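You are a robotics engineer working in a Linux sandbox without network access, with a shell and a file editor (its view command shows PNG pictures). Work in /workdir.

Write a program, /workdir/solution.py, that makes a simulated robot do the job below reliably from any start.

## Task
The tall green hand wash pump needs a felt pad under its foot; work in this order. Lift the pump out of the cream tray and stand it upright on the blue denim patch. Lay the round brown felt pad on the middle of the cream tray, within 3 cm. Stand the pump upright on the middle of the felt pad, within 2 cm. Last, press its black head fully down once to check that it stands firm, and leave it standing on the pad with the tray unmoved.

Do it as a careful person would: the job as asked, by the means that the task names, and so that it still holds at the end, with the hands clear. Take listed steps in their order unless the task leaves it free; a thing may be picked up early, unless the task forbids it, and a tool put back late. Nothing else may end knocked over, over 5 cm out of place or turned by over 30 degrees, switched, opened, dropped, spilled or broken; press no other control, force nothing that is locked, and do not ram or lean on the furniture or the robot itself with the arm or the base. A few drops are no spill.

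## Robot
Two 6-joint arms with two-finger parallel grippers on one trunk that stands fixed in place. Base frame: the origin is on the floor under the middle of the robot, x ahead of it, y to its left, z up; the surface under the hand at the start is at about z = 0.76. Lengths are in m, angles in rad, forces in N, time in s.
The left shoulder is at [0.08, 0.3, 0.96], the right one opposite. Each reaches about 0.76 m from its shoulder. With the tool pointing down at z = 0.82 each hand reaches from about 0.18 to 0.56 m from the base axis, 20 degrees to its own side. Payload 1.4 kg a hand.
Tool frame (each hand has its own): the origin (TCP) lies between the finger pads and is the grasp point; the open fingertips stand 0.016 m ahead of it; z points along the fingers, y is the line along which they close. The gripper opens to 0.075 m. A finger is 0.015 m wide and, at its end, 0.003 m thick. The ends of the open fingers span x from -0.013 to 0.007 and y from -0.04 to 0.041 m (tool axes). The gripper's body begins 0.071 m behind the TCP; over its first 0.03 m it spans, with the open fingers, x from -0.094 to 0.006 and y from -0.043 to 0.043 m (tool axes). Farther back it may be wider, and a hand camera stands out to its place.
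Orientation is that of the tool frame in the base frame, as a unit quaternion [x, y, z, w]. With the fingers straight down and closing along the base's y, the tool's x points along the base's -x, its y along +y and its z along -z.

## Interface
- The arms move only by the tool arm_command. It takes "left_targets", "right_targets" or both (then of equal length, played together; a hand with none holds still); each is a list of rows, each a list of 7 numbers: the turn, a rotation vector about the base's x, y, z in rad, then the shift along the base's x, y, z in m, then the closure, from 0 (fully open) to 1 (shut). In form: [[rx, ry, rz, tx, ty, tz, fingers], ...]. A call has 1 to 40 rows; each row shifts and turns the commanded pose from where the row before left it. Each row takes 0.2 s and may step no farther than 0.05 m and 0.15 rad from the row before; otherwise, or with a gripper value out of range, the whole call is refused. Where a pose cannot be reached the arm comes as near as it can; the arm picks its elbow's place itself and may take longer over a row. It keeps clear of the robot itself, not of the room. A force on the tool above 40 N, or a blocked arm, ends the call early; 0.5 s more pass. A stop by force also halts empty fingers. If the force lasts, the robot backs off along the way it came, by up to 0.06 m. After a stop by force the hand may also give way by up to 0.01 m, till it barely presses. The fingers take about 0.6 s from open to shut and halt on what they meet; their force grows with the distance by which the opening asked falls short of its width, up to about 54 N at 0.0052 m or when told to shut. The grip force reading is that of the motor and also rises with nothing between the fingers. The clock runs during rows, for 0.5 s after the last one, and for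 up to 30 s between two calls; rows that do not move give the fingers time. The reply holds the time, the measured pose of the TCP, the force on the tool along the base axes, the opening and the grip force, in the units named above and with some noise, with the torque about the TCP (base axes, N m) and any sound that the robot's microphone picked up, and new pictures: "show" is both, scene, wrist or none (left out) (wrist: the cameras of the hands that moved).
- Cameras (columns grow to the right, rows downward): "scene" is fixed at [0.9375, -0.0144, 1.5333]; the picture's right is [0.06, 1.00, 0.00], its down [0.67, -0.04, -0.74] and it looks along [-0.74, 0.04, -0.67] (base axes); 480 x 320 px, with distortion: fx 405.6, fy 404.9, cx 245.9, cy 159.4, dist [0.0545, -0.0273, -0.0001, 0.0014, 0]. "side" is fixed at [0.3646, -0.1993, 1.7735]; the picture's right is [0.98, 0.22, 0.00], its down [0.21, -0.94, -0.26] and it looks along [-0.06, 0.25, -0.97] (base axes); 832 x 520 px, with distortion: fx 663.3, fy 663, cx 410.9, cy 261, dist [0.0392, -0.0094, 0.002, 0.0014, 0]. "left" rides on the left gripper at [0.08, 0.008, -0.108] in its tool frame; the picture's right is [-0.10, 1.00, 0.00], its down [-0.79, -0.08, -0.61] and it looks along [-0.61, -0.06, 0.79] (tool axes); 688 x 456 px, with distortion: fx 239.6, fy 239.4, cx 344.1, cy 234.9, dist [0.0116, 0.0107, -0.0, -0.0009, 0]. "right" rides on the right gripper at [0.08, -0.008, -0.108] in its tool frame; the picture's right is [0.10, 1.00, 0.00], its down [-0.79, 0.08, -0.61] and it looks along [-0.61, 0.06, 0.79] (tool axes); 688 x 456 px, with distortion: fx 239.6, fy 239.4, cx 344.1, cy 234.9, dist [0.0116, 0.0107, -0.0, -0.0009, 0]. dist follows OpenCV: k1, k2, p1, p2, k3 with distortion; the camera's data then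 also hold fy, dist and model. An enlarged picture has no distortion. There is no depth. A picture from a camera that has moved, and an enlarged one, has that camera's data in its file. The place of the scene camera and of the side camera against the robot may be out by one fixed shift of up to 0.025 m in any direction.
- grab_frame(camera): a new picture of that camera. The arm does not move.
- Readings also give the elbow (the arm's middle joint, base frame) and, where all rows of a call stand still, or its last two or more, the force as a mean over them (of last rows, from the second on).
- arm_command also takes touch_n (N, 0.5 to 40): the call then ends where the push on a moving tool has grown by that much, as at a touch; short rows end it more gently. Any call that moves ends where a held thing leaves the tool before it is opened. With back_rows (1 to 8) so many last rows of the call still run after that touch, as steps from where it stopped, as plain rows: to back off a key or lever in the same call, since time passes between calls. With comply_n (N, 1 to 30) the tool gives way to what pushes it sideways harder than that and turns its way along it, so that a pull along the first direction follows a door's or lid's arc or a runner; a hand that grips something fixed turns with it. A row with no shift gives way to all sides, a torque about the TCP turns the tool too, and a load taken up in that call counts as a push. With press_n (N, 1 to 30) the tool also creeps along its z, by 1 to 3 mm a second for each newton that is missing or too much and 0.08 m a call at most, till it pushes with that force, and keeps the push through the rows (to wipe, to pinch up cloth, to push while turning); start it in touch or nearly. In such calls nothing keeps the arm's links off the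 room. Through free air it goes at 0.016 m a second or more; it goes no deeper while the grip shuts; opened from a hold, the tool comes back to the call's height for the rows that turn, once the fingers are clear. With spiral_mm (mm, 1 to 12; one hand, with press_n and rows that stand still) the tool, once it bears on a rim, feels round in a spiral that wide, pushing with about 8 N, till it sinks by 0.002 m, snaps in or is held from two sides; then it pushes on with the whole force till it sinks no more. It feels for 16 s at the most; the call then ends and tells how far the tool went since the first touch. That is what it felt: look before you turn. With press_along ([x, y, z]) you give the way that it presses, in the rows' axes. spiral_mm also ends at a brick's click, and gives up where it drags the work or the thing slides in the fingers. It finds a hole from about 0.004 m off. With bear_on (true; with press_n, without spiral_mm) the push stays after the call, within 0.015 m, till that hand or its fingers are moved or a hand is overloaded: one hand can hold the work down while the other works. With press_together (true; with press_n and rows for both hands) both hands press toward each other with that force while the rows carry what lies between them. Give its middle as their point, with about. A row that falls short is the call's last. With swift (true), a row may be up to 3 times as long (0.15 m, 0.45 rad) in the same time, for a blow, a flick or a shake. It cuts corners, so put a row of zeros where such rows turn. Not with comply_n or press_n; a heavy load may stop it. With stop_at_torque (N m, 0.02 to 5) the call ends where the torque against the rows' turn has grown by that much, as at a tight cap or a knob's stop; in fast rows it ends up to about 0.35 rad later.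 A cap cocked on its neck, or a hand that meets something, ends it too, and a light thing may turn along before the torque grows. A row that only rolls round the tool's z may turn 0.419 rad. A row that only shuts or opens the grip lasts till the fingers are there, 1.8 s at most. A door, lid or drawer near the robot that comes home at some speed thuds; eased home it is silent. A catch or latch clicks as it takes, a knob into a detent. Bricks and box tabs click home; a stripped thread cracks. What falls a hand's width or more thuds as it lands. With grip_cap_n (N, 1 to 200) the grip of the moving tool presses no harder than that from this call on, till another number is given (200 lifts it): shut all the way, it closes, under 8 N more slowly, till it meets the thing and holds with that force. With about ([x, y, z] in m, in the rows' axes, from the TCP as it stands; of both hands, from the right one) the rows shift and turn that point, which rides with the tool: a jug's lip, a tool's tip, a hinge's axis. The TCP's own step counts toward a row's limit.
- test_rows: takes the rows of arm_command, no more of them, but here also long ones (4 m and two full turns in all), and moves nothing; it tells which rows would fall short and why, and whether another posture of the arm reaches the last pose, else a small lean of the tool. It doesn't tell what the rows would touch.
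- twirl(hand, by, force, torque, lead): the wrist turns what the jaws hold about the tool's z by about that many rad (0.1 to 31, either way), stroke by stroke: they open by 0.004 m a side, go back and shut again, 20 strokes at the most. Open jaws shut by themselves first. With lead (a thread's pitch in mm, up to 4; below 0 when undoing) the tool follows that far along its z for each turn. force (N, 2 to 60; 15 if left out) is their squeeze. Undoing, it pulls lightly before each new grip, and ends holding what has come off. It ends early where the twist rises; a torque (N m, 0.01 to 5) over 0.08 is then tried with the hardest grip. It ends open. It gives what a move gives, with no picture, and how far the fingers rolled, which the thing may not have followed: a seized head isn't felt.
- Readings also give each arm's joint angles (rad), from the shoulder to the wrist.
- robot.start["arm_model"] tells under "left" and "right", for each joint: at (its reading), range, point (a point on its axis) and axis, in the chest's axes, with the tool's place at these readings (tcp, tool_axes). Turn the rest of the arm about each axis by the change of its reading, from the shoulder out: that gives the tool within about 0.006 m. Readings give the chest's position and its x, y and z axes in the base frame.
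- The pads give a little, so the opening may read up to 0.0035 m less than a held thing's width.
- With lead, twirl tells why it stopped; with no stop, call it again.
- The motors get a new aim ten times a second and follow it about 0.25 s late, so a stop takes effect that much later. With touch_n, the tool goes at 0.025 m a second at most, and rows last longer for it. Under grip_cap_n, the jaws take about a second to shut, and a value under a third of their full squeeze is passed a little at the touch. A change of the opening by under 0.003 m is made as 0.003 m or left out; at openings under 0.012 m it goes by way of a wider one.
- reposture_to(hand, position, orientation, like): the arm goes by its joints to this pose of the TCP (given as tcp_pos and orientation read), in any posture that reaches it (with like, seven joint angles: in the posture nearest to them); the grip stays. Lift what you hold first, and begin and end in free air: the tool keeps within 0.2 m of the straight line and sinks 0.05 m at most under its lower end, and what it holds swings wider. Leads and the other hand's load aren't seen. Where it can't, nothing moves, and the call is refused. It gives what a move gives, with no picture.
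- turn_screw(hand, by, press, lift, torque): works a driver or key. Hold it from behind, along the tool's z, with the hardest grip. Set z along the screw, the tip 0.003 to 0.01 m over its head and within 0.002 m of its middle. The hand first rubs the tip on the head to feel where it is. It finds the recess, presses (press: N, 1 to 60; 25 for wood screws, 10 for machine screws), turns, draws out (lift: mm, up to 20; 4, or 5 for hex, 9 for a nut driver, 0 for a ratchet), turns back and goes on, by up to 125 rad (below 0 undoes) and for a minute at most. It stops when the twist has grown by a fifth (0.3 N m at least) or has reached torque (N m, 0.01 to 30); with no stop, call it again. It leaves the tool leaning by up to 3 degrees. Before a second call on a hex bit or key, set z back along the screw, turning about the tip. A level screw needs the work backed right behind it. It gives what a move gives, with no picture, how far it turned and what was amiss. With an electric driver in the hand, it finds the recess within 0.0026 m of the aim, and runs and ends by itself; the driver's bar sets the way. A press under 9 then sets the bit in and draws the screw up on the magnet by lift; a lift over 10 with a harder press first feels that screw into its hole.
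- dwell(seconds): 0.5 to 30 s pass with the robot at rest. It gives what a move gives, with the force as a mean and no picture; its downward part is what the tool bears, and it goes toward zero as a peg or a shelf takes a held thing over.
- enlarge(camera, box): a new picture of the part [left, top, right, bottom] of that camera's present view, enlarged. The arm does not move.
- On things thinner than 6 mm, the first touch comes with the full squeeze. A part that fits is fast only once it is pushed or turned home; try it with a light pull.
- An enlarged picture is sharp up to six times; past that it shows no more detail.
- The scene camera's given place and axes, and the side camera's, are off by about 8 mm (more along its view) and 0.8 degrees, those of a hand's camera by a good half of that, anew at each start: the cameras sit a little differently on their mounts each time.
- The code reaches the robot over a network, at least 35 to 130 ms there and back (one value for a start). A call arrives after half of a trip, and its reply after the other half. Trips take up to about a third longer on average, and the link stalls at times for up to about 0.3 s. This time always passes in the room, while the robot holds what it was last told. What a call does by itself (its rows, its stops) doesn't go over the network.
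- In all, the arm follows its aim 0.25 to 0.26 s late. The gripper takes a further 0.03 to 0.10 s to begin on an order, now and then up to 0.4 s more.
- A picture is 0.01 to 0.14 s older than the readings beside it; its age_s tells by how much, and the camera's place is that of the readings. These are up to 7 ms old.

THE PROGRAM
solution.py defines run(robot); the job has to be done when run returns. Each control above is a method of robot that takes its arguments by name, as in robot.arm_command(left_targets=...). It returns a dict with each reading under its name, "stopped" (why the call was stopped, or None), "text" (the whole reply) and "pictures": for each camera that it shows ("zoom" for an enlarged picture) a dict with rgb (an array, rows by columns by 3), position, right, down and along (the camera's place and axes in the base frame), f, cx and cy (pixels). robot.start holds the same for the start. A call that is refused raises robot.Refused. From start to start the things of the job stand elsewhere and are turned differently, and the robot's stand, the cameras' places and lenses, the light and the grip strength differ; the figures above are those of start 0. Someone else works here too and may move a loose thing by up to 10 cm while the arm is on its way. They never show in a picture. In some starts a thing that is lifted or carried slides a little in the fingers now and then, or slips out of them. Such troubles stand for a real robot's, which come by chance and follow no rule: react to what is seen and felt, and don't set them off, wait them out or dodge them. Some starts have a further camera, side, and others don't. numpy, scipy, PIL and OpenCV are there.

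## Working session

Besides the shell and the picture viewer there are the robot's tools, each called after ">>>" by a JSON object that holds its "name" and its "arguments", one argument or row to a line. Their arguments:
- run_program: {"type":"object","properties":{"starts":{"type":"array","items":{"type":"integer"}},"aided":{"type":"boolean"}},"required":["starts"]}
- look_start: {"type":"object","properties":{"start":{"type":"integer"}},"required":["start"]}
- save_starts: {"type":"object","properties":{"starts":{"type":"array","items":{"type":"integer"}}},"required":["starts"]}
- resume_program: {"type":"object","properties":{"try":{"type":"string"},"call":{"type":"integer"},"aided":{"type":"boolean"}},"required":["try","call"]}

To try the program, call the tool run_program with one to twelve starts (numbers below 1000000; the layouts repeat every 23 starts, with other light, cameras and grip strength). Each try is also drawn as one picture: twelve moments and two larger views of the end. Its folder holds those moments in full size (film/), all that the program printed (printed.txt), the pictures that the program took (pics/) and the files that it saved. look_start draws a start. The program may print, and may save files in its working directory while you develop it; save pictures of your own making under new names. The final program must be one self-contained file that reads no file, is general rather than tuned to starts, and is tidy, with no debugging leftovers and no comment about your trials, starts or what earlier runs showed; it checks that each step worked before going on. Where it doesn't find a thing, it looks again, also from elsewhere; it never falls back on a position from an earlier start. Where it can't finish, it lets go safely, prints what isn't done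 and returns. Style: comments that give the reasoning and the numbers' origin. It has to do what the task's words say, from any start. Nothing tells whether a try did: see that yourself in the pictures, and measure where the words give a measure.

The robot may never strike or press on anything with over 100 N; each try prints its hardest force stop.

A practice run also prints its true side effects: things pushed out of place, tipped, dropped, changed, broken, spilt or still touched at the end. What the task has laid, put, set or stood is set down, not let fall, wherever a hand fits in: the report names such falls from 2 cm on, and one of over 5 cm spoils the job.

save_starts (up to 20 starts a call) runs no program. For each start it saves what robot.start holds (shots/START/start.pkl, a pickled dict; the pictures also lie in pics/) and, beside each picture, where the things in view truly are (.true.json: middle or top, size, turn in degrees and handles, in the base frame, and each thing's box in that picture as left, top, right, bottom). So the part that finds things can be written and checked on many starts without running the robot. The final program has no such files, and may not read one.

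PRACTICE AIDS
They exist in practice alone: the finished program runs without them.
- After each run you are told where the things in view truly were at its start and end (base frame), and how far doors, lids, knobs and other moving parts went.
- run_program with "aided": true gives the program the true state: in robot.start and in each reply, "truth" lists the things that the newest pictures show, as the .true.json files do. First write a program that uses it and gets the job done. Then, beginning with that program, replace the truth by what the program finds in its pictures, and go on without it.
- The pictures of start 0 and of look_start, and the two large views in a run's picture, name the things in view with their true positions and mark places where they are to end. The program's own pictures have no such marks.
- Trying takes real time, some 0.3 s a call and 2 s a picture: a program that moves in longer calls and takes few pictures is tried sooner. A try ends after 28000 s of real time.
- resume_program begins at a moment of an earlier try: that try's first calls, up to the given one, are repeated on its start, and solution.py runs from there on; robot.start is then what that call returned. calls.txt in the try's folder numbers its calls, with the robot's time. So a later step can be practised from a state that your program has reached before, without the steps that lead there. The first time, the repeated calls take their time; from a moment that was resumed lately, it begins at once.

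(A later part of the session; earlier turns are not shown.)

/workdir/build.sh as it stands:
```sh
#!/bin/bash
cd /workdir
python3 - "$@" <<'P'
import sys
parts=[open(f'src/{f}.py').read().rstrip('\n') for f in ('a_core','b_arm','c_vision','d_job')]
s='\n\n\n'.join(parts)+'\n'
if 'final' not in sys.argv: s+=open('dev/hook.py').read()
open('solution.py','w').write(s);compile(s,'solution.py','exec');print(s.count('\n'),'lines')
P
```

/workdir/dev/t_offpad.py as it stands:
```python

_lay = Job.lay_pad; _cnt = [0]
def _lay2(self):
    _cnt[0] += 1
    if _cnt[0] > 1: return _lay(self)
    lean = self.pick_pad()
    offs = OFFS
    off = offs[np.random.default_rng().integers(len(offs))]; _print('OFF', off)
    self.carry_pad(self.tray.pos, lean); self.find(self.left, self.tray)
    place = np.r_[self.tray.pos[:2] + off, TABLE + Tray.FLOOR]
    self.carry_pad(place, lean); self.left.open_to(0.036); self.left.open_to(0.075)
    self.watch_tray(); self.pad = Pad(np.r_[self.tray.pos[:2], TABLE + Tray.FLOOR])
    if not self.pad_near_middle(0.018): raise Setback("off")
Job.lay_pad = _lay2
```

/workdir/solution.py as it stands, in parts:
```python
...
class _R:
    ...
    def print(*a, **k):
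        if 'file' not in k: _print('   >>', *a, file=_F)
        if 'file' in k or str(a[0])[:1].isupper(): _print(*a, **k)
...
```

```bash
cd /workdir && grep -n -A32 "^116 l grip" runs/027_start13/trace.txt | cut -c1-150; echo; for d in runs/02[2-7]_*; do [ -f $d/trace.txt ] && echo $d $(grep -A3 "== carry_pad" $d/trace.txt | grep -c "== find") $(grep -A5 "== carry_pad" $d/trace.txt | grep "locate Tray" | awk '{print $3,$4}' | cut -c1-9 | tr '\n' ' '); done; python3 -c "
import cv2
i=cv2.imread('runs/027_start13/v121l.jpg');cv2.imwrite('/tmp/m.png',cv2.resize(i,None,fx=0.6,fy=0.6,interpolation=cv2.INTER_AREA))"
```

```text
214:116 l grip 1.00 w 25.3 6.8 at [393.5  74.2 782.6]
215-== carry_pad
216-117 l mv [-1.4 -0.6 40.6] at [391.1  73.2 816.7] err [-1.  -0.4 -6.5] [ 0.2  0.7 -0.1] F [ 1.  0. -2.] w 25.3
217-118 l mv [1.  0.4 6.5] at [391.9  74.4 823.8] err [-0.2  0.8  0.5] [-0.  -0.3  0.2] F [ 4.1 -2.  -0.6] w 25.3
218-== tray_leans
219-== carry_pad
220-119 l mv [ 39.6 -74.3  -1. ] at [434.1   0.  827.3] err [ 2.5 -0.1  4.6] [-0.7 -0.   0. ] F [-3.4  3.2  0.6] w 25.3
221-120 l mv [-2.5  0.1 -4.6] at [431.3   0.3 823. ] err [-0.2  0.2  0.3] [-0.3 -0.2  0. ] F [0.6 0.7 1.9] w 25.3
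222-== find
223-== look_around
224-121 PIC left foot [ 426.2 -272.   764. ] tilt [1. 0.]/0 pad [432   9 803] tray [436  -7] denim [ 432 -268] 
225-     locate Tray NOT FOUND moved [0. 0. 0.] dtcp [0. 0. 0.] [0. 0. 0.]
226-122 l mv [-128.9  104.   147. ] at [301.  104.5 967.3] err [-1.4  0.1 -2.7] [ 0.4  0.4 -0.1] F [ 2.7 -1.4  2.3] w 25.3
227-123 PIC left foot [ 426.2 -272.   764. ] tilt [1. 0.]/0 pad [301 107 947] tray [436  -7] denim [ 432 -268] 
228-     locate Tray 0.90/82 [433.6  -8.3 759.8] tilt [ 0.1 -0.1] moved [-1.1 -5.9  0. ] dtcp [-1.7  1.9 -3.4] [ 0.5  0.4 -0. ]
229-== carry_pad
230-124 l mv [ 131.2 -112.1 -141.1] at [430.3  -6.3 824.9] err [-0.1 -0.5  2.1] [-0.3 -0.1 -0.2] F [-4.3  3.6 -0.2] w 25.3
231-== carry_pad
232-125 l mv [  0.1   0.5 -29.1] at [430.6  -6.5 794.9] err [ 0.2 -0.8 -0.9] [ 0.  -0.2  0. ] F [-2.9  2.3  1.5] w 25.3
233-== leave_pad
234-126 l mv [-0.2  0.8 -9.1] at [431.6  -5.7 787.5] err [1.2 0.  1.7] [-0.3 -0.   0.1] F [-0.6 -1.3  1.9] w 25.3
235-127 l mv [ 0.  0. -2.] at [431.4  -5.5 786.3] err [-0.2  0.2  0.8] [-0.   0.   0.1] F [-0.5  0.6  2.3] w 25.5
236-128 l mv [ 0.  0. -2.] at [431.4  -5.6 786.1] err [ 0.  -0.1  1.8] [0. 0. 0.] F [-1.9  0.8  3.5] w 25.5
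237-129 l mv [0. 0. 0.] at [431.6  -5.7 785.6] err [ 0.2 -0.1 -0.5] [-0.  -0.1 -0.1] F [0.2 0.  3.1] w 25.5
238-130 l mv [0. 0. 0.] at [431.9  -5.8 783.7] err [ 0.3 -0.1 -1.9] [-0.  -0.1 -0. ] F [-2.8  1.8  2.4] w 25.5
239-131 l mv [-0.5  0.3 -2. ] at [431.8  -6.3 782.1] err [ 0.4 -0.8  0.4] [-0.1 -0.1  0.1] F [-5.8  4.9  3.7] w 25.5
240-132 l mv [ 0.  0. -2.] at [431.9  -6.2 782. ] err [0.1 0.1 1.9] [ 0.  0. -0.] F [-4.3  2.6  3.2] w 25.5
241-133 l mv [0. 0. 0.] at [432.1  -6.  781.9] err [ 0.2  0.2 -0.1] [0. 0. 0.] F [-0.1  0.6  4.7] w 25.5
242-134 l mv [0. 0. 0.] at [431.9  -6.1 781.8] err [-0.2 -0.1 -0.1] [ 0.1  0.1 -0.1] F [-1.5  1.2  5. ] w 25.5
243-135 l mv [0. 0. 0.] at [431.8  -6.6 781.9] err [-0.1 -0.5  0.2] [-0.1 -0.1 -0. ] F [-0.4  0.7  5.1] w 25.5
244-136 l mv [0.  0.  2.3] at [429.9  -4.1 782.6] err [-1.9  2.5 -1.7] [0.7 0.8 0.1] F [-4.   2.6  0.4] w 25.5
245-137 l mv [0.  0.  1.7] at [429.8  -4.2 782.7] err [-0.1 -0.1 -1.6] [-0. -0.  0.] F [-3.5  1.7 -0.1] w 25.5
246-138 l mv [0.  0.  1.6] at [429.3  -3.7 782.7] err [-0.5  0.5 -1.5] [ 0.   0.1 -0. ] F [-2.7  0.9 -0.8] w 25.5

runs/022_start2009 1 0.87/67 [
runs/022_start2010 1 0.72/53 [
runs/022_start2014 1 0.78/52 [
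runs/023_start2014 2 0.78/43 [ 0.67/46 [
runs/024_start11 2 0.90/67 [ 0.69/54 [
runs/024_start17 1 0.90/64 [
runs/024_start21 2 0.68/56 [ 0.66/56 [
runs/024_start3 2 0.68/36 [ NOT FOUND
runs/024_start7 1 0.74/57 [
runs/025_start13 1 0.78/53 [
runs/025_start17 2 0.76/54 [ 0.83/60 [
runs/025_start3 2 NOT FOUND 0.89/60 [
runs/025_start9 2 0.66/47 [ 0.89/65 [
runs/027_start13 2
runs/027_start17 2 0.90/65 [ 0.91/65 [
runs/027_start5 2 0.89/73 [
runs/027_start9 1 0.70/52 [
```

View /tmp/m.png

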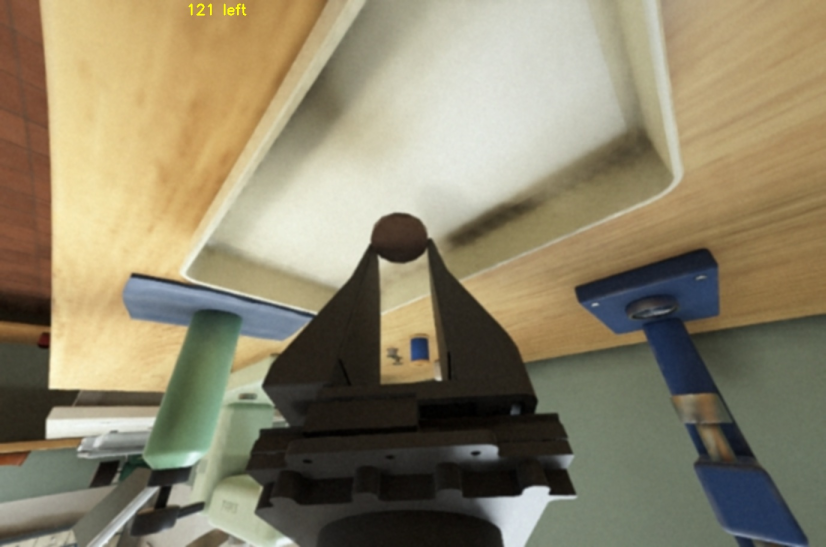

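```bash
cd /workdir && ./build.sh && cat dev/t_offpad.py >> solution.py && echo "OFFS=[(0,0.14),(0,0.122),(-0.02,0.102),(0.05,0.0),(-0.03,0.135)]" >> solution.py && cd /tmp/imp && python3 -c "import runpy; print(runpy.run_path('/workdir/solution.py')['run'])"
```

```text
1301 lines
<function run at 0x7fe6b45b4d60>
```

>>> {"name": "run_program", "arguments": {
  "starts": [1,6,10,14,19],
  "aided": true
}}

```text
start 1: the program ran to its end; ended at 502 s after 334 calls; force stops 0; side effects: felt pad was let fall 4 cm into its place; picture: runs/028_start1/film.png
truly, at the start (base frame, m): hand wash pump middle [0.535, 0.05, 0.84], turned 90.0 degrees; denim patch middle [0.532, -0.218, 0.763], its own corners [[0.619, -0.27, 0.763], [0.605, -0.153, 0.765], [0.448, -0.168, 0.763], [0.462, -0.285, 0.763]], 100% lying open; felt pad middle [0.481, 0.289, 0.762], turned -124.0 degrees; guest tray middle [0.535, 0.05, 0.777], turned 90.0 degrees; hand wash pump head middle [0.542, 0.05, 0.939], slid to -0.0 (shut 0.0, open 0.013); red wool cake middle [0.506, 0.4, 0.79], turned -90.0 degrees; sewing machine sew key middle [0.686, -0.398, 0.925], slid to -0.0 (shut 0.0, open 0.002); wool winder crank middle [0.579, 0.56, 0.829], turned to 0.0 degrees (shut 0.0, open 180.0); sewing machine needle bar middle [0.714, -0.398, 0.88], slid to 0.0003 (shut 0.0, open 0.015); sewing machine foot lifter middle [0.726, -0.353, 0.943], turned to 40.0 degrees (shut 0.0, open 40.0); sewing machine presser foot middle [0.728, -0.398, 0.852], slid to 0.016 (shut 0.0, open 0.016); wool winder spindle middle [0.636, 0.56, 0.873], turned to 0.0 degrees (shut 0.0, open 90.0); sewing machine middle [0.726, -0.53, 0.899], turned -90.0 degrees; white bobbin middle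 [0.786, -0.22, 0.766], turned 90.0 degrees; blue thread spool middle [0.766, -0.14, 0.781], turned 90.0 degrees; brass thimble middle [0.726, -0.06, 0.771], turned 90.0 degrees
truly, at the end (base frame, m): hand wash pump middle [0.534, -0.218, 0.84], turned 86.0 degrees; denim patch middle [0.532, -0.218, 0.763], its own corners [[0.619, -0.27, 0.763], [0.605, -0.153, 0.765], [0.448, -0.168, 0.763], [0.462, -0.285, 0.763]], 100% lying open; felt pad middle [0.502, 0.191, 0.762], turned -138.0 degrees; guest tray middle [0.505, 0.071, 0.779], turned 79.0 degrees; hand wash pump head middle [0.541, -0.218, 0.939], slid to -0.0 (shut 0.0, open 0.013); sewing machine sew key middle [0.686, -0.398, 0.925], slid to -0.0 (shut 0.0, open 0.002); sewing machine foot lifter middle [0.726, -0.353, 0.943], turned to 40.0 degrees (shut 0.0, open 40.0); sewing machine needle bar middle [0.714, -0.398, 0.88], slid to 0.0003 (shut 0.0, open 0.015); sewing machine presser foot middle [0.728, -0.398, 0.852], slid to 0.016 (shut 0.0, open 0.016); brass thimble middle [0.726, -0.06, 0.771], turned 90.0 degrees; blue thread spool middle [0.766, -0.14, 0.781], turned 90.0 degrees; white bobbin middle [0.786, -0.22, 0.766], turned 90.0 degrees; button press lever middle [0.729, 0.098, 1.082], turned to 0.0 degrees (shut 0.0, open 66.0); bare steel bobbin middle [0.836, -0.26, 0.766], turned 90.0 degrees; sewing machine middle [0.726, -0.53, 0.899], turned -90.0 degrees
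truly, parts that move: hand wash pump head slides from 0 (shut) to 13 (open) mm: -0 at the start, -0 to -0 on the way, -0 at the end; sewing machine sew key slides from 0 (shut) to 2 (open) mm: -0 at the start, -0 to -0 on the way, -0 at the end; wool winder crank turns from 0 (shut) to 180 (open) degrees: 0 at the start, 0 to 0 on the way, 0 at the end; sewing machine needle bar slides from 0 (shut) to 15 (open) mm: 0.3 at the start, 0.3 to 0.3 on the way, 0.3 at the end; sewing machine foot lifter turns from 0 (shut) to 40 (open) degrees: 40 at the start, 40 to 40 on the way, 40 at the end; sewing machine presser foot slides from 0 (shut) to 16 (open) mm: 16 at the start, 16 to 16 on the way, 16 at the end; wool winder spindle turns from 0 (shut) to 90 (open) degrees: 0 at the start, 0 to 0 on the way, 0 at the end; button press lever turns from 0 (shut) to 66 (open) degrees: 0 at the start, 0 to 0 on the way, 0 at the end
Setback: the right arm was stopped: stopped in row 8 (right hand): the held thing left the tool; the commanded pose is now the measured one.
OFF (-0.03, 0.135)
Setback: off.
Setback: the pad isn't in the fingers.
While letting go: the left arm was stopped: stopped in row 6 (left hand): the held thing left the tool; the commanded pose is now the measured one.
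Setback: the pad isn't where it was.
Setback: can't see the pad and the tray.
Setback: can't see the pad and the tray.
Setback: can't see the pad and the tray.
Setback: can't see the pad and the tray.
Setback: can't see the pad and the tray.
Setback: can't see the pad and the tray.
Setback: can't see the pad and the tray.
Setback: can't see the pad and the tray.
Setback: can't see the pad and the tray.
Not done: lay the pad on the middle of the tray; stand the pump on the middle of the pad; press the pump's head fully down; leave the pump on the pad with the tray unmoved.
calls 334 pics 130 time 501.5

start 6: the program ran to its end; ended at 286 s after 237 calls; force stops 0; side effects: none; picture: runs/028_start6/film.png
truly, at the start (base frame, m): hand wash pump middle [0.535, 0.05, 0.84], turned 90.0 degrees; denim patch middle [0.532, -0.218, 0.763], its own corners [[0.619, -0.27, 0.763], [0.605, -0.153, 0.765], [0.448, -0.168, 0.763], [0.462, -0.285, 0.763]], 100% lying open; felt pad middle [0.437, 0.263, 0.762], turned 77.0 degrees; guest tray middle [0.535, 0.05, 0.777], turned 90.0 degrees; hand wash pump head middle [0.542, 0.05, 0.939], slid to -0.0 (shut 0.0, open 0.013); red wool cake middle [0.506, 0.4, 0.79], turned -90.0 degrees; sewing machine sew key middle [0.686, -0.398, 0.925], slid to -0.0 (shut 0.0, open 0.002); wool winder crank middle [0.579, 0.56, 0.829], turned to 0.0 degrees (shut 0.0, open 180.0); sewing machine needle bar middle [0.714, -0.398, 0.88], slid to 0.0003 (shut 0.0, open 0.015); sewing machine foot lifter middle [0.726, -0.353, 0.943], turned to 40.0 degrees (shut 0.0, open 40.0); sewing machine presser foot middle [0.728, -0.398, 0.852], slid to 0.016 (shut 0.0, open 0.016); wool winder spindle middle [0.636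, 0.56, 0.873], turned to 0.0 degrees (shut 0.0, open 90.0); white bobbin middle [0.786, -0.22, 0.766], turned 90.0 degrees; sewing machine middle [0.726, -0.53, 0.899], turned -90.0 degrees; blue thread spool middle [0.766, -0.14, 0.781], turned 90.0 degrees; brass thimble middle [0.726, -0.06, 0.771], turned 90.0 degrees
truly, at the end (base frame, m): hand wash pump middle [0.544, 0.036, 0.844], turned 88.0 degrees; denim patch middle [0.532, -0.218, 0.763], its own corners [[0.619, -0.27, 0.763], [0.605, -0.153, 0.765], [0.448, -0.168, 0.763], [0.462, -0.285, 0.763]], 100% lying open; felt pad middle [0.546, 0.04, 0.766], turned 41.0 degrees; guest tray middle [0.535, 0.05, 0.777], turned 90.0 degrees; hand wash pump head middle [0.551, 0.036, 0.943], slid to -0.0 (shut 0.0, open 0.013); red wool cake middle [0.506, 0.4, 0.79], turned -90.0 degrees; button press lever middle [0.729, 0.098, 1.082], turned to 0.0 degrees (shut 0.0, open 66.0); brass thimble middle [0.726, -0.06, 0.771], turned 90.0 degrees; blue thread spool middle [0.766, -0.14, 0.781], turned 90.0 degrees; sewing machine foot lifter middle [0.726, -0.353, 0.943], turned to 40.0 degrees (shut 0.0, open 40.0); sewing machine sew key middle [0.686, -0.398, 0.925], slid to -0.0 (shut 0.0, open 0.002); button press ram middle [0.801, 0.129, 0.937], slid to 0.0 (shut 0.0, open 0.076)
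truly, parts that move: hand wash pump head slides from 0 (shut) to 13 (open) mm: -0 at the start, -0 to 13 on the way, -0 at the end; sewing machine sew key slides from 0 (shut) to 2 (open) mm: -0 at the start, -0 to -0 on the way, -0 at the end; wool winder crank turns from 0 (shut) to 180 (open) degrees: 0 at the start, 0 to 0 on the way, 0 at the end; sewing machine needle bar slides from 0 (shut) to 15 (open) mm: 0.3 at the start, 0.3 to 0.3 on the way, 0.3 at the end; sewing machine foot lifter turns from 0 (shut) to 40 (open) degrees: 40 at the start, 40 to 40 on the way, 40 at the end; sewing machine presser foot slides from 0 (shut) to 16 (open) mm: 16 at the start, 16 to 16 on the way, 16 at the end; wool winder spindle turns from 0 (shut) to 90 (open) degrees: 0 at the start, 0 to 0 on the way, 0 at the end; button press lever turns from 0 (shut) to 66 (open) degrees: 0 at the start, 0 to 0 on the way, 0 at the end
Setback: the pad isn't where it was.
Setback: the pad isn't on the middle of the tray.
Finished.
calls 237 pics 61 time 285.7

start 10: the program ran to its end; ended at 251 s after 211 calls; force stops 0; side effects: none; picture: runs/028_start10/film.png
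truly, at the start (base frame, m): hand wash pump middle [0.535, 0.1, 0.84], turned 90.0 degrees; denim patch middle [0.532, -0.168, 0.763], its own corners [[0.619, -0.22, 0.763], [0.605, -0.103, 0.765], [0.448, -0.118, 0.763], [0.462, -0.235, 0.763]], 100% lying open; felt pad middle [0.566, 0.308, 0.762], turned -9.0 degrees; guest tray middle [0.535, 0.1, 0.777], turned 90.0 degrees; hand wash pump head middle [0.542, 0.1, 0.939], slid to -0.0 (shut 0.0, open 0.013); red wool cake middle [0.506, 0.45, 0.79], turned -90.0 degrees; sewing machine sew key middle [0.686, -0.348, 0.925], slid to -0.0 (shut 0.0, open 0.002); sewing machine foot lifter middle [0.726, -0.303, 0.943], turned to 40.0 degrees (shut 0.0, open 40.0); sewing machine presser foot middle [0.728, -0.348, 0.852], slid to 0.016 (shut 0.0, open 0.016); wool winder crank middle [0.579, 0.61, 0.829], turned to 0.0 degrees (shut 0.0, open 180.0); sewing machine middle [0.726, -0.48, 0.899], turned -90.0 degrees; wool winder spindle middle [0.636, 0.61, 0.873], turned to 0.0 degrees (shut 0.0, open 90.0); button press lever middle [0.729, 0.148, 1.082], turned to 0.0 degrees (shut 0.0, open 66.0); sewing machine switch middle [0.668, -0.62, 0.85], turned to -7.0 degrees (shut -7.0, open 7.0); button press ram middle [0.801, 0.179, 0.937], slid to 0.0 (shut 0.0, open 0.076); white bobbin middle [0.786, -0.17, 0.766], turned 90.0 degrees
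truly, at the end (base frame, m): hand wash pump middle [0.531, 0.102, 0.844], turned 92.0 degrees; denim patch middle [0.532, -0.168, 0.763], its own corners [[0.619, -0.22, 0.763], [0.605, -0.103, 0.765], [0.448, -0.118, 0.763], [0.462, -0.235, 0.763]], 100% lying open; felt pad middle [0.535, 0.102, 0.766], turned 45.0 degrees; guest tray middle [0.535, 0.099, 0.777], turned 90.0 degrees; hand wash pump head middle [0.538, 0.102, 0.943], slid to -0.0 (shut 0.0, open 0.013); red wool cake middle [0.506, 0.45, 0.79], turned -90.0 degrees; button press lever middle [0.729, 0.148, 1.082], turned to 0.0 degrees (shut 0.0, open 66.0); brass thimble middle [0.726, -0.01, 0.771], turned 90.0 degrees; blue thread spool middle [0.766, -0.09, 0.781], turned 90.0 degrees; sewing machine foot lifter middle [0.726, -0.303, 0.943], turned to 40.0 degrees (shut 0.0, open 40.0); sewing machine sew key middle [0.686, -0.348, 0.925], slid to -0.0 (shut 0.0, open 0.002)
truly, parts that move: hand wash pump head slides from 0 (shut) to 13 (open) mm: -0 at the start, -0 to 13 on the way, -0 at the end; sewing machine sew key slides from 0 (shut) to 2 (open) mm: -0 at the start, -0 to -0 on the way, -0 at the end; sewing machine foot lifter turns from 0 (shut) to 40 (open) degrees: 40 at the start, 40 to 40 on the way, 40 at the end; sewing machine presser foot slides from 0 (shut) to 16 (open) mm: 16 at the start, 16 to 16 on the way, 16 at the end; wool winder crank turns from 0 (shut) to 180 (open) degrees: 0 at the start, 0 to 0 on the way, 0 at the end; wool winder spindle turns from 0 (shut) to 90 (open) degrees: 0 at the start, 0 to 0 on the way, 0 at the end; button press lever turns from 0 (shut) to 66 (open) degrees: 0 at the start, 0 to 0 on the way, 0 at the end; sewing machine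 switch turns from -7 (shut) to 7 (open) degrees: -7 at the start, -7 to -7 on the way, -7 at the end
Setback: the pad isn't where it was.
Setback: the left arm was stopped: stopped in row 3 (left hand): the held thing left the tool; the commanded pose is now the measured one.
Finished.
calls 211 pics 59 time 250.9

start 14: the program ran to its end; ended at 488 s after 334 calls; force stops 0; side effects: felt pad tipped; guest tray was pushed out of place; picture: runs/028_start14/film.png
truly, at the start (base frame, m): hand wash pump middle [0.485, 0.05, 0.84], turned 90.0 degrees; denim patch middle [0.482, -0.218, 0.763], its own corners [[0.569, -0.27, 0.763], [0.555, -0.153, 0.765], [0.398, -0.168, 0.763], [0.412, -0.285, 0.763]], 100% lying open; felt pad middle [0.462, 0.214, 0.762], turned -153.0 degrees; guest tray middle [0.485, 0.05, 0.777], turned 90.0 degrees; hand wash pump head middle [0.492, 0.05, 0.939], slid to -0.0 (shut 0.0, open 0.013); red wool cake middle [0.456, 0.4, 0.79], turned -90.0 degrees; sewing machine sew key middle [0.636, -0.398, 0.925], slid to -0.0 (shut 0.0, open 0.002); sewing machine foot lifter middle [0.676, -0.353, 0.943], turned to 40.0 degrees (shut 0.0, open 40.0); wool winder crank middle [0.529, 0.56, 0.829], turned to 0.0 degrees (shut 0.0, open 180.0); sewing machine presser foot middle [0.678, -0.398, 0.852], slid to 0.016 (shut 0.0, open 0.016); wool winder spindle middle [0.586, 0.56, 0.873], turned to 0.0 degrees (shut 0.0, open 90.0); white bobbin middle [0.736, -0.22, 0.766], turned 90.0 degrees; blue thread spool middle [0.716, -0.14, 0.781], turned 90.0 degrees; sewing machine middle [0.676, -0.53, 0.899], turned -90.0 degrees; brass thimble middle [0.676, -0.06, 0.771], turned 90.0 degrees; button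 press ram middle [0.751, 0.129, 0.937], slid to 0.0 (shut 0.0, open 0.076)
truly, at the end (base frame, m): hand wash pump middle [0.483, -0.219, 0.84], turned 61.0 degrees; denim patch middle [0.482, -0.218, 0.763], its own corners [[0.569, -0.27, 0.763], [0.555, -0.153, 0.765], [0.398, -0.168, 0.763], [0.412, -0.285, 0.763]], 100% lying open; felt pad middle [0.61, 0.351, 0.762], turned -52.0 degrees; guest tray middle [0.437, 0.086, 0.777], turned 57.0 degrees; hand wash pump head middle [0.489, -0.222, 0.939], slid to -0.0 (shut 0.0, open 0.013); sewing machine sew key middle [0.636, -0.398, 0.925], slid to -0.0 (shut 0.0, open 0.002); sewing machine foot lifter middle [0.676, -0.353, 0.943], turned to 40.0 degrees (shut 0.0, open 40.0); sewing machine needle bar middle [0.664, -0.398, 0.88], slid to 0.0003 (shut 0.0, open 0.015); sewing machine presser foot middle [0.678, -0.398, 0.852], slid to 0.016 (shut 0.0, open 0.016); brass thimble middle [0.676, -0.06, 0.771], turned 90.0 degrees; blue thread spool middle [0.716, -0.14, 0.781], turned 90.0 degrees; button press lever middle [0.679, 0.098, 1.082], turned to 0.0 degrees (shut 0.0, open 66.0); white bobbin middle [0.736, -0.22, 0.766], turned 90.0 degrees; bare steel bobbin middle [0.786, -0.26, 0.766], turned 90.0 degrees; sewing machine middle [0.676, -0.53, 0.899], turned -90.0 degrees; button press ram middle [0.751, 0.129, 0.937], slid to 0.0 (shut 0.0, open 0.076)
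truly, parts that move: hand wash pump head slides from 0 (shut) to 13 (open) mm: -0 at the start, -0 to -0 on the way, -0 at the end; sewing machine sew key slides from 0 (shut) to 2 (open) mm: -0 at the start, -0 to -0 on the way, -0 at the end; sewing machine foot lifter turns from 0 (shut) to 40 (open) degrees: 40 at the start, 40 to 40 on the way, 40 at the end; wool winder crank turns from 0 (shut) to 180 (open) degrees: 0 at the start, 0 to 0 on the way, 0 at the end; sewing machine presser foot slides from 0 (shut) to 16 (open) mm: 16 at the start, 16 to 16 on the way, 16 at the end; wool winder spindle turns from 0 (shut) to 90 (open) degrees: 0 at the start, 0 to 0 on the way, 0 at the end; button press ram slides from 0 (shut) to 76 (open) mm: 0 at the start, 0 to 0 on the way, 0 at the end; button press lever turns from 0 (shut) to 66 (open) degrees: 0 at the start, 0 to 0 on the way, 0 at the end
OFF (-0.03, 0.135)
Setback: off.
Setback: the pad isn't in the fingers.
Setback: the pad isn't in the fingers.
Setback: can't see the pad and the tray.
Setback: can't see the pad and the tray.
Setback: can't see the pad and the tray.
Setback: can't see the pad and the tray.
Setback: can't see the pad and the tray.
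Setback: can't see the pad and the tray.
Setback: can't see the pad and the tray.
Setback: can't see the pad and the tray.
Setback: can't see the pad and the tray.
Setback: can't see the pad and the tray.
Not done: lay the pad on the middle of the tray; stand the pump on the middle of the pad; press the pump's head fully down; leave the pump on the pad with the tray unmoved.
calls 334 pics 131 time 487.8

start 19: the program ran to its end; ended at 342 s after 227 calls; force stops 0; side effects: felt pad was let fall 4 cm into its place; picture: runs/028_start19/film.png
truly, at the start (base frame, m): hand wash pump middle [0.485, 0.1, 0.84], turned 90.0 degrees; denim patch middle [0.482, -0.168, 0.763], its own corners [[0.569, -0.22, 0.763], [0.555, -0.103, 0.765], [0.398, -0.118, 0.763], [0.412, -0.235, 0.763]], 100% lying open; felt pad middle [0.503, 0.332, 0.762], turned 138.0 degrees; guest tray middle [0.485, 0.1, 0.777], turned 90.0 degrees; hand wash pump head middle [0.492, 0.1, 0.939], slid to -0.0 (shut 0.0, open 0.013); red wool cake middle [0.456, 0.45, 0.79], turned -90.0 degrees; wool winder crank middle [0.529, 0.61, 0.829], turned to 0.0 degrees (shut 0.0, open 180.0); sewing machine middle [0.676, -0.48, 0.899], turned -90.0 degrees; wool winder spindle middle [0.586, 0.61, 0.873], turned to 0.0 degrees (shut 0.0, open 90.0); white thread spool middle [0.676, -0.49, 1.049], turned 90.0 degrees; button press lever middle [0.679, 0.148, 1.082], turned to 0.0 degrees (shut 0.0, open 66.0); button press ram middle [0.751, 0.179, 0.937], slid to 0.0 (shut 0.0, open 0.076); white bobbin middle [0.736, -0.17, 0.766], turned 90.0 degrees; sewing machine switch middle [0.618, -0.62, 0.85], turned to -7.0 degrees (shut -7.0, open 7.0); blue thread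 spool middle [0.716, -0.09, 0.781], turned 90.0 degrees; bare steel bobbin middle [0.786, -0.21, 0.766], turned 90.0 degrees
truly, at the end (base frame, m): hand wash pump middle [0.48, -0.171, 0.84], turned 92.0 degrees; denim patch middle [0.482, -0.168, 0.763], its own corners [[0.569, -0.22, 0.763], [0.555, -0.103, 0.765], [0.398, -0.118, 0.763], [0.412, -0.235, 0.763]], 100% lying open; felt pad middle [0.483, 0.24, 0.762], turned 125.0 degrees; guest tray middle [0.485, 0.1, 0.777], turned 90.0 degrees; hand wash pump head middle [0.485, -0.172, 0.939], slid to -0.0 (shut 0.0, open 0.013); red wool cake middle [0.448, 0.462, 0.79], turned -93.0 degrees; button press ram middle [0.751, 0.179, 0.937], slid to 0.0 (shut 0.0, open 0.076); button press lever middle [0.679, 0.148, 1.082], turned to 0.0 degrees (shut 0.0, open 66.0); sewing machine sew key middle [0.636, -0.348, 0.925], slid to -0.0 (shut 0.0, open 0.002); sewing machine foot lifter middle [0.676, -0.303, 0.943], turned to 40.0 degrees (shut 0.0, open 40.0); sewing machine needle bar middle [0.664, -0.348, 0.88], slid to 0.0003 (shut 0.0, open 0.015); sewing machine presser foot middle [0.678, -0.348, 0.852], slid to 0.016 (shut 0.0, open 0.016); brass thimble middle [0.676, -0.01, 0.771], turned 90.0 degrees; wool winder crank middle [0.529, 0.61, 0.829], turned to 0.0 degrees (shut 0.0, open 180.0); wool winder spindle middle [0.586, 0.61, 0.873], turned to 0.0 degrees (shut 0.0, open 90.0); blue thread spool middle [0.716, -0.09, 0.781], turned 90.0 degrees
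truly, parts that move: hand wash pump head slides from 0 (shut) to 13 (open) mm: -0 at the start, -0 to -0 on the way, -0 at the end; wool winder crank turns from 0 (shut) to 180 (open) degrees: 0 at the start, 0 to 0 on the way, 0 at the end; wool winder spindle turns from 0 (shut) to 90 (open) degrees: 0 at the start, 0 to 0 on the way, 0 at the end; button press lever turns from 0 (shut) to 66 (open) degrees: 0 at the start, 0 to 0 on the way, 0 at the end; button press ram slides from 0 (shut) to 76 (open) mm: 0 at the start, 0 to 0 on the way, 0 at the end; sewing machine switch turns from -7 (shut) to 7 (open) degrees: -7 at the start, -7 to -7 on the way, -7 at the end; sewing machine foot lifter turns from 0 (shut) to 40 (open) degrees: 40 at the start, 40 to 40 on the way, 40 at the end; sewing machine presser foot slides from 0 (shut) to 16 (open) mm: 16 at the start, 16 to 16 on the way, 16 at the end
Setback: the right arm was stopped: stopped in row 7 (right hand): the held thing left the tool; the commanded pose is now the measured one.
OFF (0, 0.14)
Setback: off.
Setback: the pad isn't where it was.
Setback: the pad isn't where it was.
Setback: the pad isn't where it was.
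Setback: the pad isn't in the fingers.
Setback: the pad isn't in the fingers.
Setback: the pad isn't where it was.
Setback: the pad isn't where it was.
Setback: the pad isn't where it was.
Setback: the pad isn't where it was.
Setback: the pad isn't where it was.
Setback: the pad isn't where it was.
Not done: lay the pad on the middle of the tray; stand the pump on the middle of the pad; press the pump's head fully down; leave the pump on the pad with the tray unmoved.
calls 227 pics 56 time 341.8
```

```bash
cd /workdir && awk '/== pick_pad/{f=1} f' runs/028_start6/trace.txt | awk '/== pump_to_pad/{exit} {print}' | grep -v "^== \(find\|look_around\|tray_leans\)" | sed 's/foot \[[^]]*\] tilt \[[^]]*\]\/[0-9]* //; s/denim.*//' | cut -c1-135
```

```text
== pick_pad
47 l mv [ 41.8 219.9  -1.7] at [323.3 272.8 972.1] err [2.2 3.9 2.1] [ 0.6 -0.5 -0.3] F [-0.4 -2.1  1.4] w 74.9
48 PIC left pad [437 263 762] tray [535  50] 
     locate Pad 1.00/32 [442.  258.6 759.8] tilt [ 0. -0.] moved [ 1.8  3.9 -0.1] dtcp [ 2.4 -0.2  2.7] [-0.1 -0.5  0. ]
     locate Tray 0.93/97 [528.5  42.9 760.1] tilt [-0. -0.] moved [-3.3  1.5  0. ] dtcp [ 1.8 -0.2  1.8] [-0.1 -0.4  0.1]
== pad_grip
   >> pad_grip [25.  0.]
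49 l grip 0.41 w 44.1 0.1 at [325.1 272.8 973.9]
50 l mv [ 111.   -13.5 -128.1] at [432.4 257.5 844. ] err [-3.7 -1.8 -1.8] [-0.1  0.7  0. ] F [-3.   1.2  0.1] w 44.1
51 PIC left pad [437 263 762] tray [535  50] 
     locate Pad 1.00/32 [443.9 258.9 759.9] tilt [ 0. -0.] moved [ 3.8  0.  -0.1] dtcp [ 0.9 -0.2  4.4] [-0.  -0.6 -0.1]
52 l mv [  6.7   2.  -54.7] at [439.9 259.3 794. ] err [-0.  -0.   0.3] [-0.1 -0.1  0. ] F [ 0.3 -1.6  1.8] w 44.1
53 PIC left pad [524 228 762] tray [535  50] 
     locate Pad 1.00/24 [531.6 221.3 760. ] tilt [0. 0.] moved [ 87.6 -37.6   0. ] dtcp [-0.8  0.2 -0.5] [0.1 0.2 0.1]
   >> Setback: the pad isn't where it was.
== free_hands
== free_left
54 l mv [ 0.  0. 60.] at [437.2 260.9 850. ] err [-1.9  1.4 -3.5] [0.2 0.8 0. ] F [-0.1 -1.6 -2.9] w 44.1
55 l grip 0.00 w 74.9 0.1 at [437.6 261.2 850.5]
== free_right
== lay_pad
== pick_pad
56 l mv [-24.4 -20.1 119.5] at [413.7 239.8 970.4] err [ 0.5 -1.2  0.4] [-0.1 -0.3  0.1] F [ 0.9  0.4 -1.4] w 74.9
57 PIC left pad [524 228 762] tray [535  50] 
     locate Pad 1.00/32 [536.6 219.7 759.9] tilt [0. 0.] moved [ 5.  -1.6 -0. ] dtcp [ 1.6 -0.2  1.7] [-0.  -0.4  0. ]
     locate Tray 0.95/98 [526.8  43.7 760.3] tilt [-0.  -0.1] moved [-1.7  0.8  0.1] dtcp [-2.4  0.5 -2.1] [ 0.1  0.5 -0.1]
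== pad_grip
   >> pad_grip [25.  0.]
58 l grip 0.41 w 44.1 0.1 at [411.2 240.6 968.5]
59 l mv [ 109.1  -18.1 -122.7] at [519.3 220.8 847.6] err [-1.  -1.6  1.8] [-0.3 -0.1 -0.5] F [-6.   0.9 -0.9] w 44.1
60 PIC left pad [524 228 762] tray [535  50] 
     locate Pad 1.00/32 [527.3 223.7 760. ] tilt [ 0. -0.] moved [ 3.  2. -0.] dtcp [ 0.2 -0.1  1.7] [-0.  -0.2 -0. ]
61 l mv [  3.7   3.7 -55.5] at [525.9 224.7 795.9] err [2.6 0.3 2.2] [ 0.3 -0.7  0.2] F [-1.1  0.5  2.3] w 44.1
62 l mv [-2.6 -0.3 -2.2] at [519.  225.9 790. ] err [-4.3  1.5 -3.8] [-0.2  1.2  0.2] F [-3.7  0.7  1.6] w 44.1
63 l mv [ 4.3 -1.5  3.8] at [525.  224.  792.2] err [ 1.7 -0.4 -1.6] [-0.1 -0.2  0.1] F [ 3.4 -0.7 -1.5] w 44.1
64 PIC left pad [524 228 762] tray [535  50] 
     locate Pad 1.00/32 [528.6 223.2 760.1] tilt [ 0. -0.] moved [ 1.3 -0.5  0.1] dtcp [ 0.4 -0.1 -1.5] [-0.   0.1 -0. ]
65 l mv [-0.8 -0.1 -8.8] at [527.5 223.3 787. ] err [ 2.9 -0.5  5.1] [ 0.1 -0.7  0. ] F [-1.2  0.   1.1] w 44.1
66 l mv [ 0.  0. -2.] at [527.2 223.4 784.5] err [-0.3  0.1 -0.5] [ 0.  0. -0.] F [-0.4  0.1  0.7] w 44.1
67 l mv [ 0.  0. -2.] at [527.8 223.1 782.4] err [ 0.6 -0.3 -0.1] [-0.  0. -0.] F [0.2 1.  1.5] w 44.1
68 l mv [ 0.  0. -2.] at [526.7 223.2 780.4] err [-1.1  0.1 -0. ] [ 0.1 -0.   0.1] F [-2.4  1.   3.1] w 44.1
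69 l mv [ 0.  0. -2.] at [526.8 223.3 780.3] err [0.1 0.1 1.9] [-0.  0. -0.] F [-0.6  1.3  2.7] w 44.1
70 l mv [0. 0. 0.] at [526.6 223.1 780.1] err [-0.2 -0.2 -0.1] [ 0.1 -0.  -0.1] F [-2.8  0.3  2.6] w 44.1
71 l mv [0. 0. 0.] at [526.6 223.3 779.9] err [ 0.   0.2 -0.2] [-0.  0. -0.] F [0.7 0.5 5.2] w 44.1
72 l mv [0. 0. 0.] at [526.8 223.1 780.2] err [ 0.2 -0.2  0.3] [-0. -0. -0.] F [-0.7  1.1  3.1] w 44.1
73 l mv [0. 0. 1.] at [526.9 223.3 780.8] err [ 0.1  0.2 -0.4] [ 0. -0.  0.] F [ 0.   1.1 -0.5] w 44.1
74 l grip 1.00 w 26.2 12.0 at [526.8 223.1 780.6]
== carry_pad
75 l mv [-2.2  0.8 42.1] at [522.5 225.  815.9] err [-2.1  1.2 -6.9] [0.2 0.9 0.1] F [ 3.6 -1.1 -3.5] w 26.2
76 l mv [ 2.1 -1.2  6.9] at [524.4 222.9 822.9] err [-0.2 -1.   0.1] [-0.1  0.2 -0.2] F [ 0.6  0.2 -3.1] w 26.2
== carry_pad
77 l mv [  -1.1 -177.2   -0.1] at [525.7  45.7 827.5] err [ 2.4 -0.   4.8] [-0.7 -0.4  0.1] F [-5.6  5.2 -0.8] w 26.2
78 l mv [-2.4  0.  -4.8] at [520.7  47.5 821.5] err [-2.6  1.8 -1.3] [0.3 0.2 0.1] F [-1.8  1.5  0.8] w 26.2
79 PIC left pad [519  53 802] tray [535  50] 
     locate Tray 0.67/51 [524.5  40.1 760.5] tilt [-0.  -0.1] moved [-2.3 -3.7  0.2] dtcp [ 0.5 -0.5 -6.1] [-0.9  0.7 -1.9]
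== carry_pad
80 l mv [-0.2 -5.   7.4] at [520.3  42.5 818.1] err [-0.7  0.4 -4.7] [ 0.3  0.2 -0.6] F [-1.3  1.8 -0.7] w 26.2
81 l mv [ 0.7 -0.4  4.7] at [522.4  41.3 822.1] err [ 1.4 -0.8 -0.6] [ 0.  -0.2  0.2] F [-0.2  0.7 -2.2] w 26.2
== carry_pad
82 l mv [ -1.4   0.8 -26.4] at [522.9  39.4 804.5] err [ 2.  -2.6  8.7] [-0.8 -0.6 -0.1] F [ 1.3 -0.3  2.3] w 26.2
83 l mv [-2.   2.6 -8.7] at [520.   42.8 792.8] err [-1.   0.8 -3. ] [0.3 0.1 0.1] F [-1.1  0.6  1.7] w 26.2
== leave_pad
84 l mv [ 1.  -0.8 -7. ] at [520.9  41.  787.5] err [-0.  -1.1  1.7] [-0.1  0.1 -0.1] F [-2.1  1.5  2.6] w 26.2
85 l mv [ 0.  0. -2.] at [521.2  41.2 787.1] err [0.3 0.2 1.6] [-0.  -0.1  0. ] F [-1.3 -0.2  1.8] w 26.2
86 l mv [0. 0. 0.] at [518.   43.2 780.6] err [-3.2  2.1 -6.5] [ 0.3  0.6 -0.2] F [-5.   2.2  1.1] w 26.2
87 l mv [ 2.9 -2.3 -2. ] at [524.4  41.  781.3] err [3.5 0.  2.7] [ 0.  -0.5  0.4] F [-7.5  4.3  1.3] w 26.2
88 l mv [0. 0. 0.] at [525.8  39.3 781.5] err [ 1.4 -1.7  0.2] [-0.3 -0.3 -0.1] F [-0.7 -0.6  1.3] w 26.2
89 l mv [0. 0. 0.] at [524.4  40.2 780.1] err [-1.4  0.9 -1.4] [ 0.2  0.2 -0.1] F [-6.6  4.1  2.2] w 25.8
90 l mv [-3.5  0.8 -2. ] at [523.9  39.6 780.4] err [ 3.  -1.4  2.3] [-0.2 -0.6  0.1] F [ 5.2 -2.4  2.4] w 25.8
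91 l mv [0. 0. 0.] at [523.7  39.4 780.2] err [-0.2 -0.2 -0.2] [-0.  -0.1  0.1] F [ 4.8 -3.3  2.4] w 25.8
92 l mv [0. 0. 0.] at [523.5  39.5 780. ] err [-0.2  0.1 -0.2] [-0.1 -0.1 -0. ] F [-0.8  1.3  3.1] w 25.8
93 l mv [0. 0. 0.] at [523.8  39.5 780.6] err [0.3 0.  0.6] [-0.  -0.1 -0. ] F [ 7.4 -4.5  0.7] w 25.8
94 l mv [0.  0.  1.9] at [522.3  40.6 780.5] err [-1.5  1.1 -2. ] [0.4 0.5 0.1] F [-2.1  1.7  0.2] w 25.8
95 l mv [0. 0. 2.] at [521.8  40.6 780.7] err [-0.5 -0.  -1.8] [ 0.   0.1 -0.1] F [-0.9  0.5 -2. ] w 25.8
96 l mv [0.  0.  1.8] at [521.4  40.7 780.9] err [-0.4  0.1 -1.6] [-0.  0.  0.] F [ 0.2  0.6 -0.8] w 25.8
97 l mv [0.  0.  1.6] at [518.4  42.2 780.7] err [-3.   1.6 -1.8] [0.4 0.9 0.1] F [-1.7  0.8 -1.4] w 25.8
98 l mv [0.  0.  1.8] at [518.1  42.4 780.8] err [-0.3  0.2 -1.7] [ 0.   0.1 -0. ] F [-0.6  1.4 -0.8] w 25.8
99 l mv [0.  0.  1.7] at [516.9  43.1 781. ] err [-1.2  0.7 -1.5] [ 0.2  0.4 -0.1] F [-1.3  0.9 -2.1] w 25.8
100 l mv [0.  0.  1.5] at [516.   43.5 781.6] err [-0.9  0.4 -1. ] [ 0.1  0.2 -0.1] F [ 1.   0.1 -1.2] w 25.8
101 l mv [0. 0. 1.] at [515.6  43.9 781.7] err [-0.4  0.4 -0.9] [ 0.   0.1 -0. ] F [ 1.7 -1.  -1.8] w 25.8
102 l grip 0.52 w 36.1 0.0 at [515.9  43.2 782.7]
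103 l mv [ 0.  0. 50.] at [514.3  44.6 829.8] err [-1.6  1.4 -2.9] [0.3 0.5 0. ] F [ 0.  -0.3 -2.2] w 36.1
104 l grip 0.00 w 74.9 0.1 at [514.1  44.4 830.8]
== pad_near_middle
== watch_tray
105 l mv [-163.1   92.5  138.4] at [351.5 136.9 974.6] err [ 1.5 -0.8  4.6] [-0.3 -0.7 -0.2] F [-0.1 -2.1 -0.2] w 74.9
106 PIC left pad [513  51 766] tray [534  50] 
     locate Pad 1.00/32 [508.3  43.8 763.9] tilt [ 0. -0.] moved [-16.2   3.7  -0.1] dtcp [ 0.2 -0.   0.2] [-0. -0.  0.]
     locate Tray 0.92/95 [530.5  41.1 760.5] tilt [-0.  -0.1] moved [ 6.  1. -0.] dtcp [ 0.2 -0.2  0.2] [-0.  -0.1  0. ]
   >> Setback: the pad isn't on the middle of the tray.
== free_hands
== free_left
107 l mv [ 0.   0.  10.2] at [351.8 137.  984.1] err [ 0.1  0.3 -0.9] [0.1 0.2 0. ] F [-1.1  0.7 -2.3] w 74.9
108 l grip 0.00 w 74.9 0.0 at [351.8 137.  984.2]
== free_right
== lay_pad
== pick_pad
109 l mv [ 52.4 -34.  -14.2] at [403.7 104.  971.1] err [-0.6  1.   1.1] [-0.3 -0.3  0.1] F [-4.8  4.4 -2.1] w 74.9
110 PIC left pad [513  51 766] tray [534  50] 
     locate Pad 1.00/32 [512.   41.9 763.8] tilt [ 0. -0.] moved [ 3.7 -1.6 -0.1] dtcp [-0.7  0.4  1.8] [-0.1 -0.2 -0. ]
     locate Tray 0.99/102 [532.4  40.7 760.5] tilt [-0.  -0.1] moved [ 1.9 -0.5  0.1] dtcp [0.  0.  0.3] [-0.  -0.1 -0. ]
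== pad_grip
   >> pad_grip [25. 20.]
111 l grip 0.41 w 44.8 0.1 at [406.1 102.1 972.6]
112 l mv [ 101.   -58.9 -122.8] at [504.9  44.1 850.9] err [-2.2  0.8  1.2] [ 0.   0.1 -0.3] F [-5.5  4.5 -0.5] w 44.8
113 PIC left pad [513  51 766] tray [534  50] 
     locate Pad 1.00/32 [515.7  44.2 763.9] tilt [ 0. -0.] moved [ 4.6  1.6 -0.1] dtcp [ 0.4 -0.3  5.2] [-0.2 -0.5  0.2]
114 l mv [  6.4   1.  -58.4] at [512.6  43.5 798.3] err [ 0.9 -1.4  0.6] [-0.2 -0.2  0.3] F [ 0.  -0.8  1.8] w 44.8
115 PIC left pad [513  51 766] tray [534  50] 
     locate Pad 1.00/32 [517.4  46.7 764. ] tilt [ 0. -0.] moved [1.7 2.5 0.1] dtcp [ 0.  -0.  -1.1] [0.1 0.  0.2]
116 l mv [  0.8   3.9 -11.5] at [514.4  48.5 785.4] err [ 1.   1.1 -0.4] [ 0.1 -0.1 -0.4] F [ 0.5 -0.6  2.2] w 44.8
117 l mv [ 0.  0. -2.] at [514.4  48.5 785.2] err [-0.   0.   1.8] [-0.1 -0.  -0. ] F [-0.5 -2.1  3.2] w 44.8
118 l mv [0. 0. 0.] at [514.3  48.4 785.2] err [-0.1 -0.1  0. ] [0.  0.1 0. ] F [-1.2  0.4  3.2] w 44.8
119 l mv [0. 0. 0.] at [514.1  48.3 784.9] err [-0.2 -0.1 -0.3] [ 0. -0.  0.] F [-3.   0.5  4. ] w 44.8
120 l mv [0. 0. 0.] at [514.2  48.3 785. ] err [0.1 0.  0.1] [-0.  0. -0.] F [ 0.7 -1.3  4.2] w 44.8
121 l mv [0. 0. 0.] at [514.5  48.3 785.2] err [ 0.3 -0.   0.2] [ 0.1 -0.1  0.1] F [-0.2 -1.5  4.5] w 44.8
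122 l mv [0. 0. 1.] at [514.5  48.4 785.7] err [ 0.   0.1 -0.5] [ 0. -0.  0.] F [ 0.9 -0.8 -0.5] w 44.8
123 l grip 1.00 w 25.1 13.7 at [514.5  48.5 785.8]
== carry_pad
124 l mv [-1.1 -1.1 37. ] at [510.6  49.  813.6] err [-2.9  1.6 -9.2] [0.7 1.1 0.2] F [-0.6  1.6 -2.6] w 25.1
125 l mv [ 2.9 -1.6  9.2] at [514.1  47.4 822.4] err [ 0.7  0.  -0.3] [ 0.1  0.1 -0. ] F [ 3.4 -2.5 -1.5] w 25.1
== carry_pad
126 l mv [14.8 -4.8  0.3] at [529.   41.8 831.2] err [ 0.1 -0.9  8.4] [-0.5 -0.5  0.1] F [-7.7  3.   0. ] w 25.1
127 l mv [-0.1  0.9 -8.4] at [529.9  42.2 822.1] err [ 1.  -0.4 -0.7] [-0.1 -0.1  0.1] F [-4.8  2.3  0.3] w 25.1
128 PIC left pad [528  46 802] tray [535  50] 
     locate Tray 0.69/55 [548.4  32.6 760.4] tilt [-0.  -0.1] moved [16.  -8.  -0.2] dtcp [-1.4  1.   2.9] [0.3 0.  0.1]
== carry_pad
129 l mv [16.3 -8.7 -2.2] at [543.5  35.1 822.9] err [-1.3  0.6  0.1] [-0.3 -0.1 -0.1] F [-7.7  3.6 -0.2] w 25.1
== carry_pad
130 l mv [  1.3  -0.6 -27.1] at [546.7  33.8 797.9] err [ 1.8 -0.8  2.1] [-0.1 -0.2 -0. ] F [-0.5 -0.6  1.7] w 25.1
== leave_pad
131 l mv [ -1.8   0.8 -12.1] at [545.2  34.7 788.8] err [0.3 0.2 3. ] [-0.   0.  -0.1] F [-1.  -0.3  3.7] w 25.1
132 l mv [ 0.  0. -2.] at [545.3  34.6 788.7] err [ 0.1 -0.1  1.9] [-0.  0. -0.] F [-1.6  0.7  2.7] w 25.1
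133 l mv [0. 0. 0.] at [545.5  34.6 788.6] err [ 0.2 -0.  -0.1] [ 0.1 -0.1  0.1] F [-1.1 -0.6  4.4] w 25.1
134 l mv [0. 0. 0.] at [545.4  34.5 788.3] err [-0.1 -0.1 -0.3] [ 0. -0.  0.] F [-4.3  2.   4.8] w 25.1
135 l mv [0. 0. 0.] at [546.   34.3 788.8] err [ 0.6 -0.2  0.5] [-0.  -0.1 -0.1] F [ 1.1 -0.6  4.3] w 25.1
136 l mv [0. 0. 2.] at [546.3  34.5 789.7] err [ 0.3  0.2 -1.1] [-0.  0. -0.] F [-2.3  0.9  0.2] w 25.1
137 l mv [0.  0.  1.1] at [546.   34.7 789.6] err [-0.3  0.2 -1.2] [ 0.   0.1 -0. ] F [-3.3  2.2  0.4] w 25.1
138 l mv [0.  0.  1.2] at [546.   34.8 789.8] err [ 0.   0.1 -1. ] [0. 0. 0.] F [-2.7  0.9 -1.3] w 25.1
139 l mv [0. 0. 1.] at [545.8  35.  789.7] err [-0.2  0.2 -1.1] [ 0.   0.1 -0. ] F [-1.9  0.6 -0.6] w 25.1
140 l mv [0.  0.  1.1] at [545.3  35.4 790. ] err [-0.5  0.3 -0.8] [ 0.2  0.2 -0.1] F [-5.3  2.6  0.1] w 25.1
141 l mv [0. 0. 1.] at [545.3  35.4 790.1] err [ 0.   0.  -0.9] [0. 0. 0.] F [-2.3  0.7 -1.4] w 25.1
142 l mv [0. 0. 1.] at [544.9  35.7 790.1] err [-0.4  0.3 -1. ] [ 0.   0.1 -0. ] F [-2.2  1.  -1.3] w 25.1
143 l mv [0. 0. 1.] at [544.2  35.9 790.5] err [-0.7  0.2 -0.6] [ 0.   0.1 -0. ] F [-2.8  2.2 -1.3] w 25.1
144 l grip 0.52 w 36.1 0.0 at [544.4  36.1 790.6]
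145 l mv [ 0.  0. 50.] at [542.1  37.2 832. ] err [-2.3  1.1 -8.5] [0.4 0.7 0.1] F [-1.1 -0.5 -2.2] w 36.1
146 l grip 0.00 w 74.9 0.1 at [543.3  36.6 835.8]
== pad_near_middle
== watch_tray
147 l mv [-170.8   92.3  142.2] at [374.2 127.9 973.1] err [ 1.2 -0.8  3.1] [-0.2 -0.2  0. ] F [ 2.9 -2.5  1.3] w 74.9
148 PIC left pad [543  39 766] tray [535  50] 
     locate Pad 1.00/32 [538.   29.8 763.9] tilt [ 0. -0.] moved [-10.4  -2.9  -0.1] dtcp [-0.1  0.1  0.4] [-0.  -0.1  0. ]
     locate Tray 0.93/96 [530.9  39.9 760.4] tilt [-0.  -0.1] moved [-17.5   7.3   0. ] dtcp [ 0.2 -0.2  0.1] [-0.1 -0.1  0.1]
```

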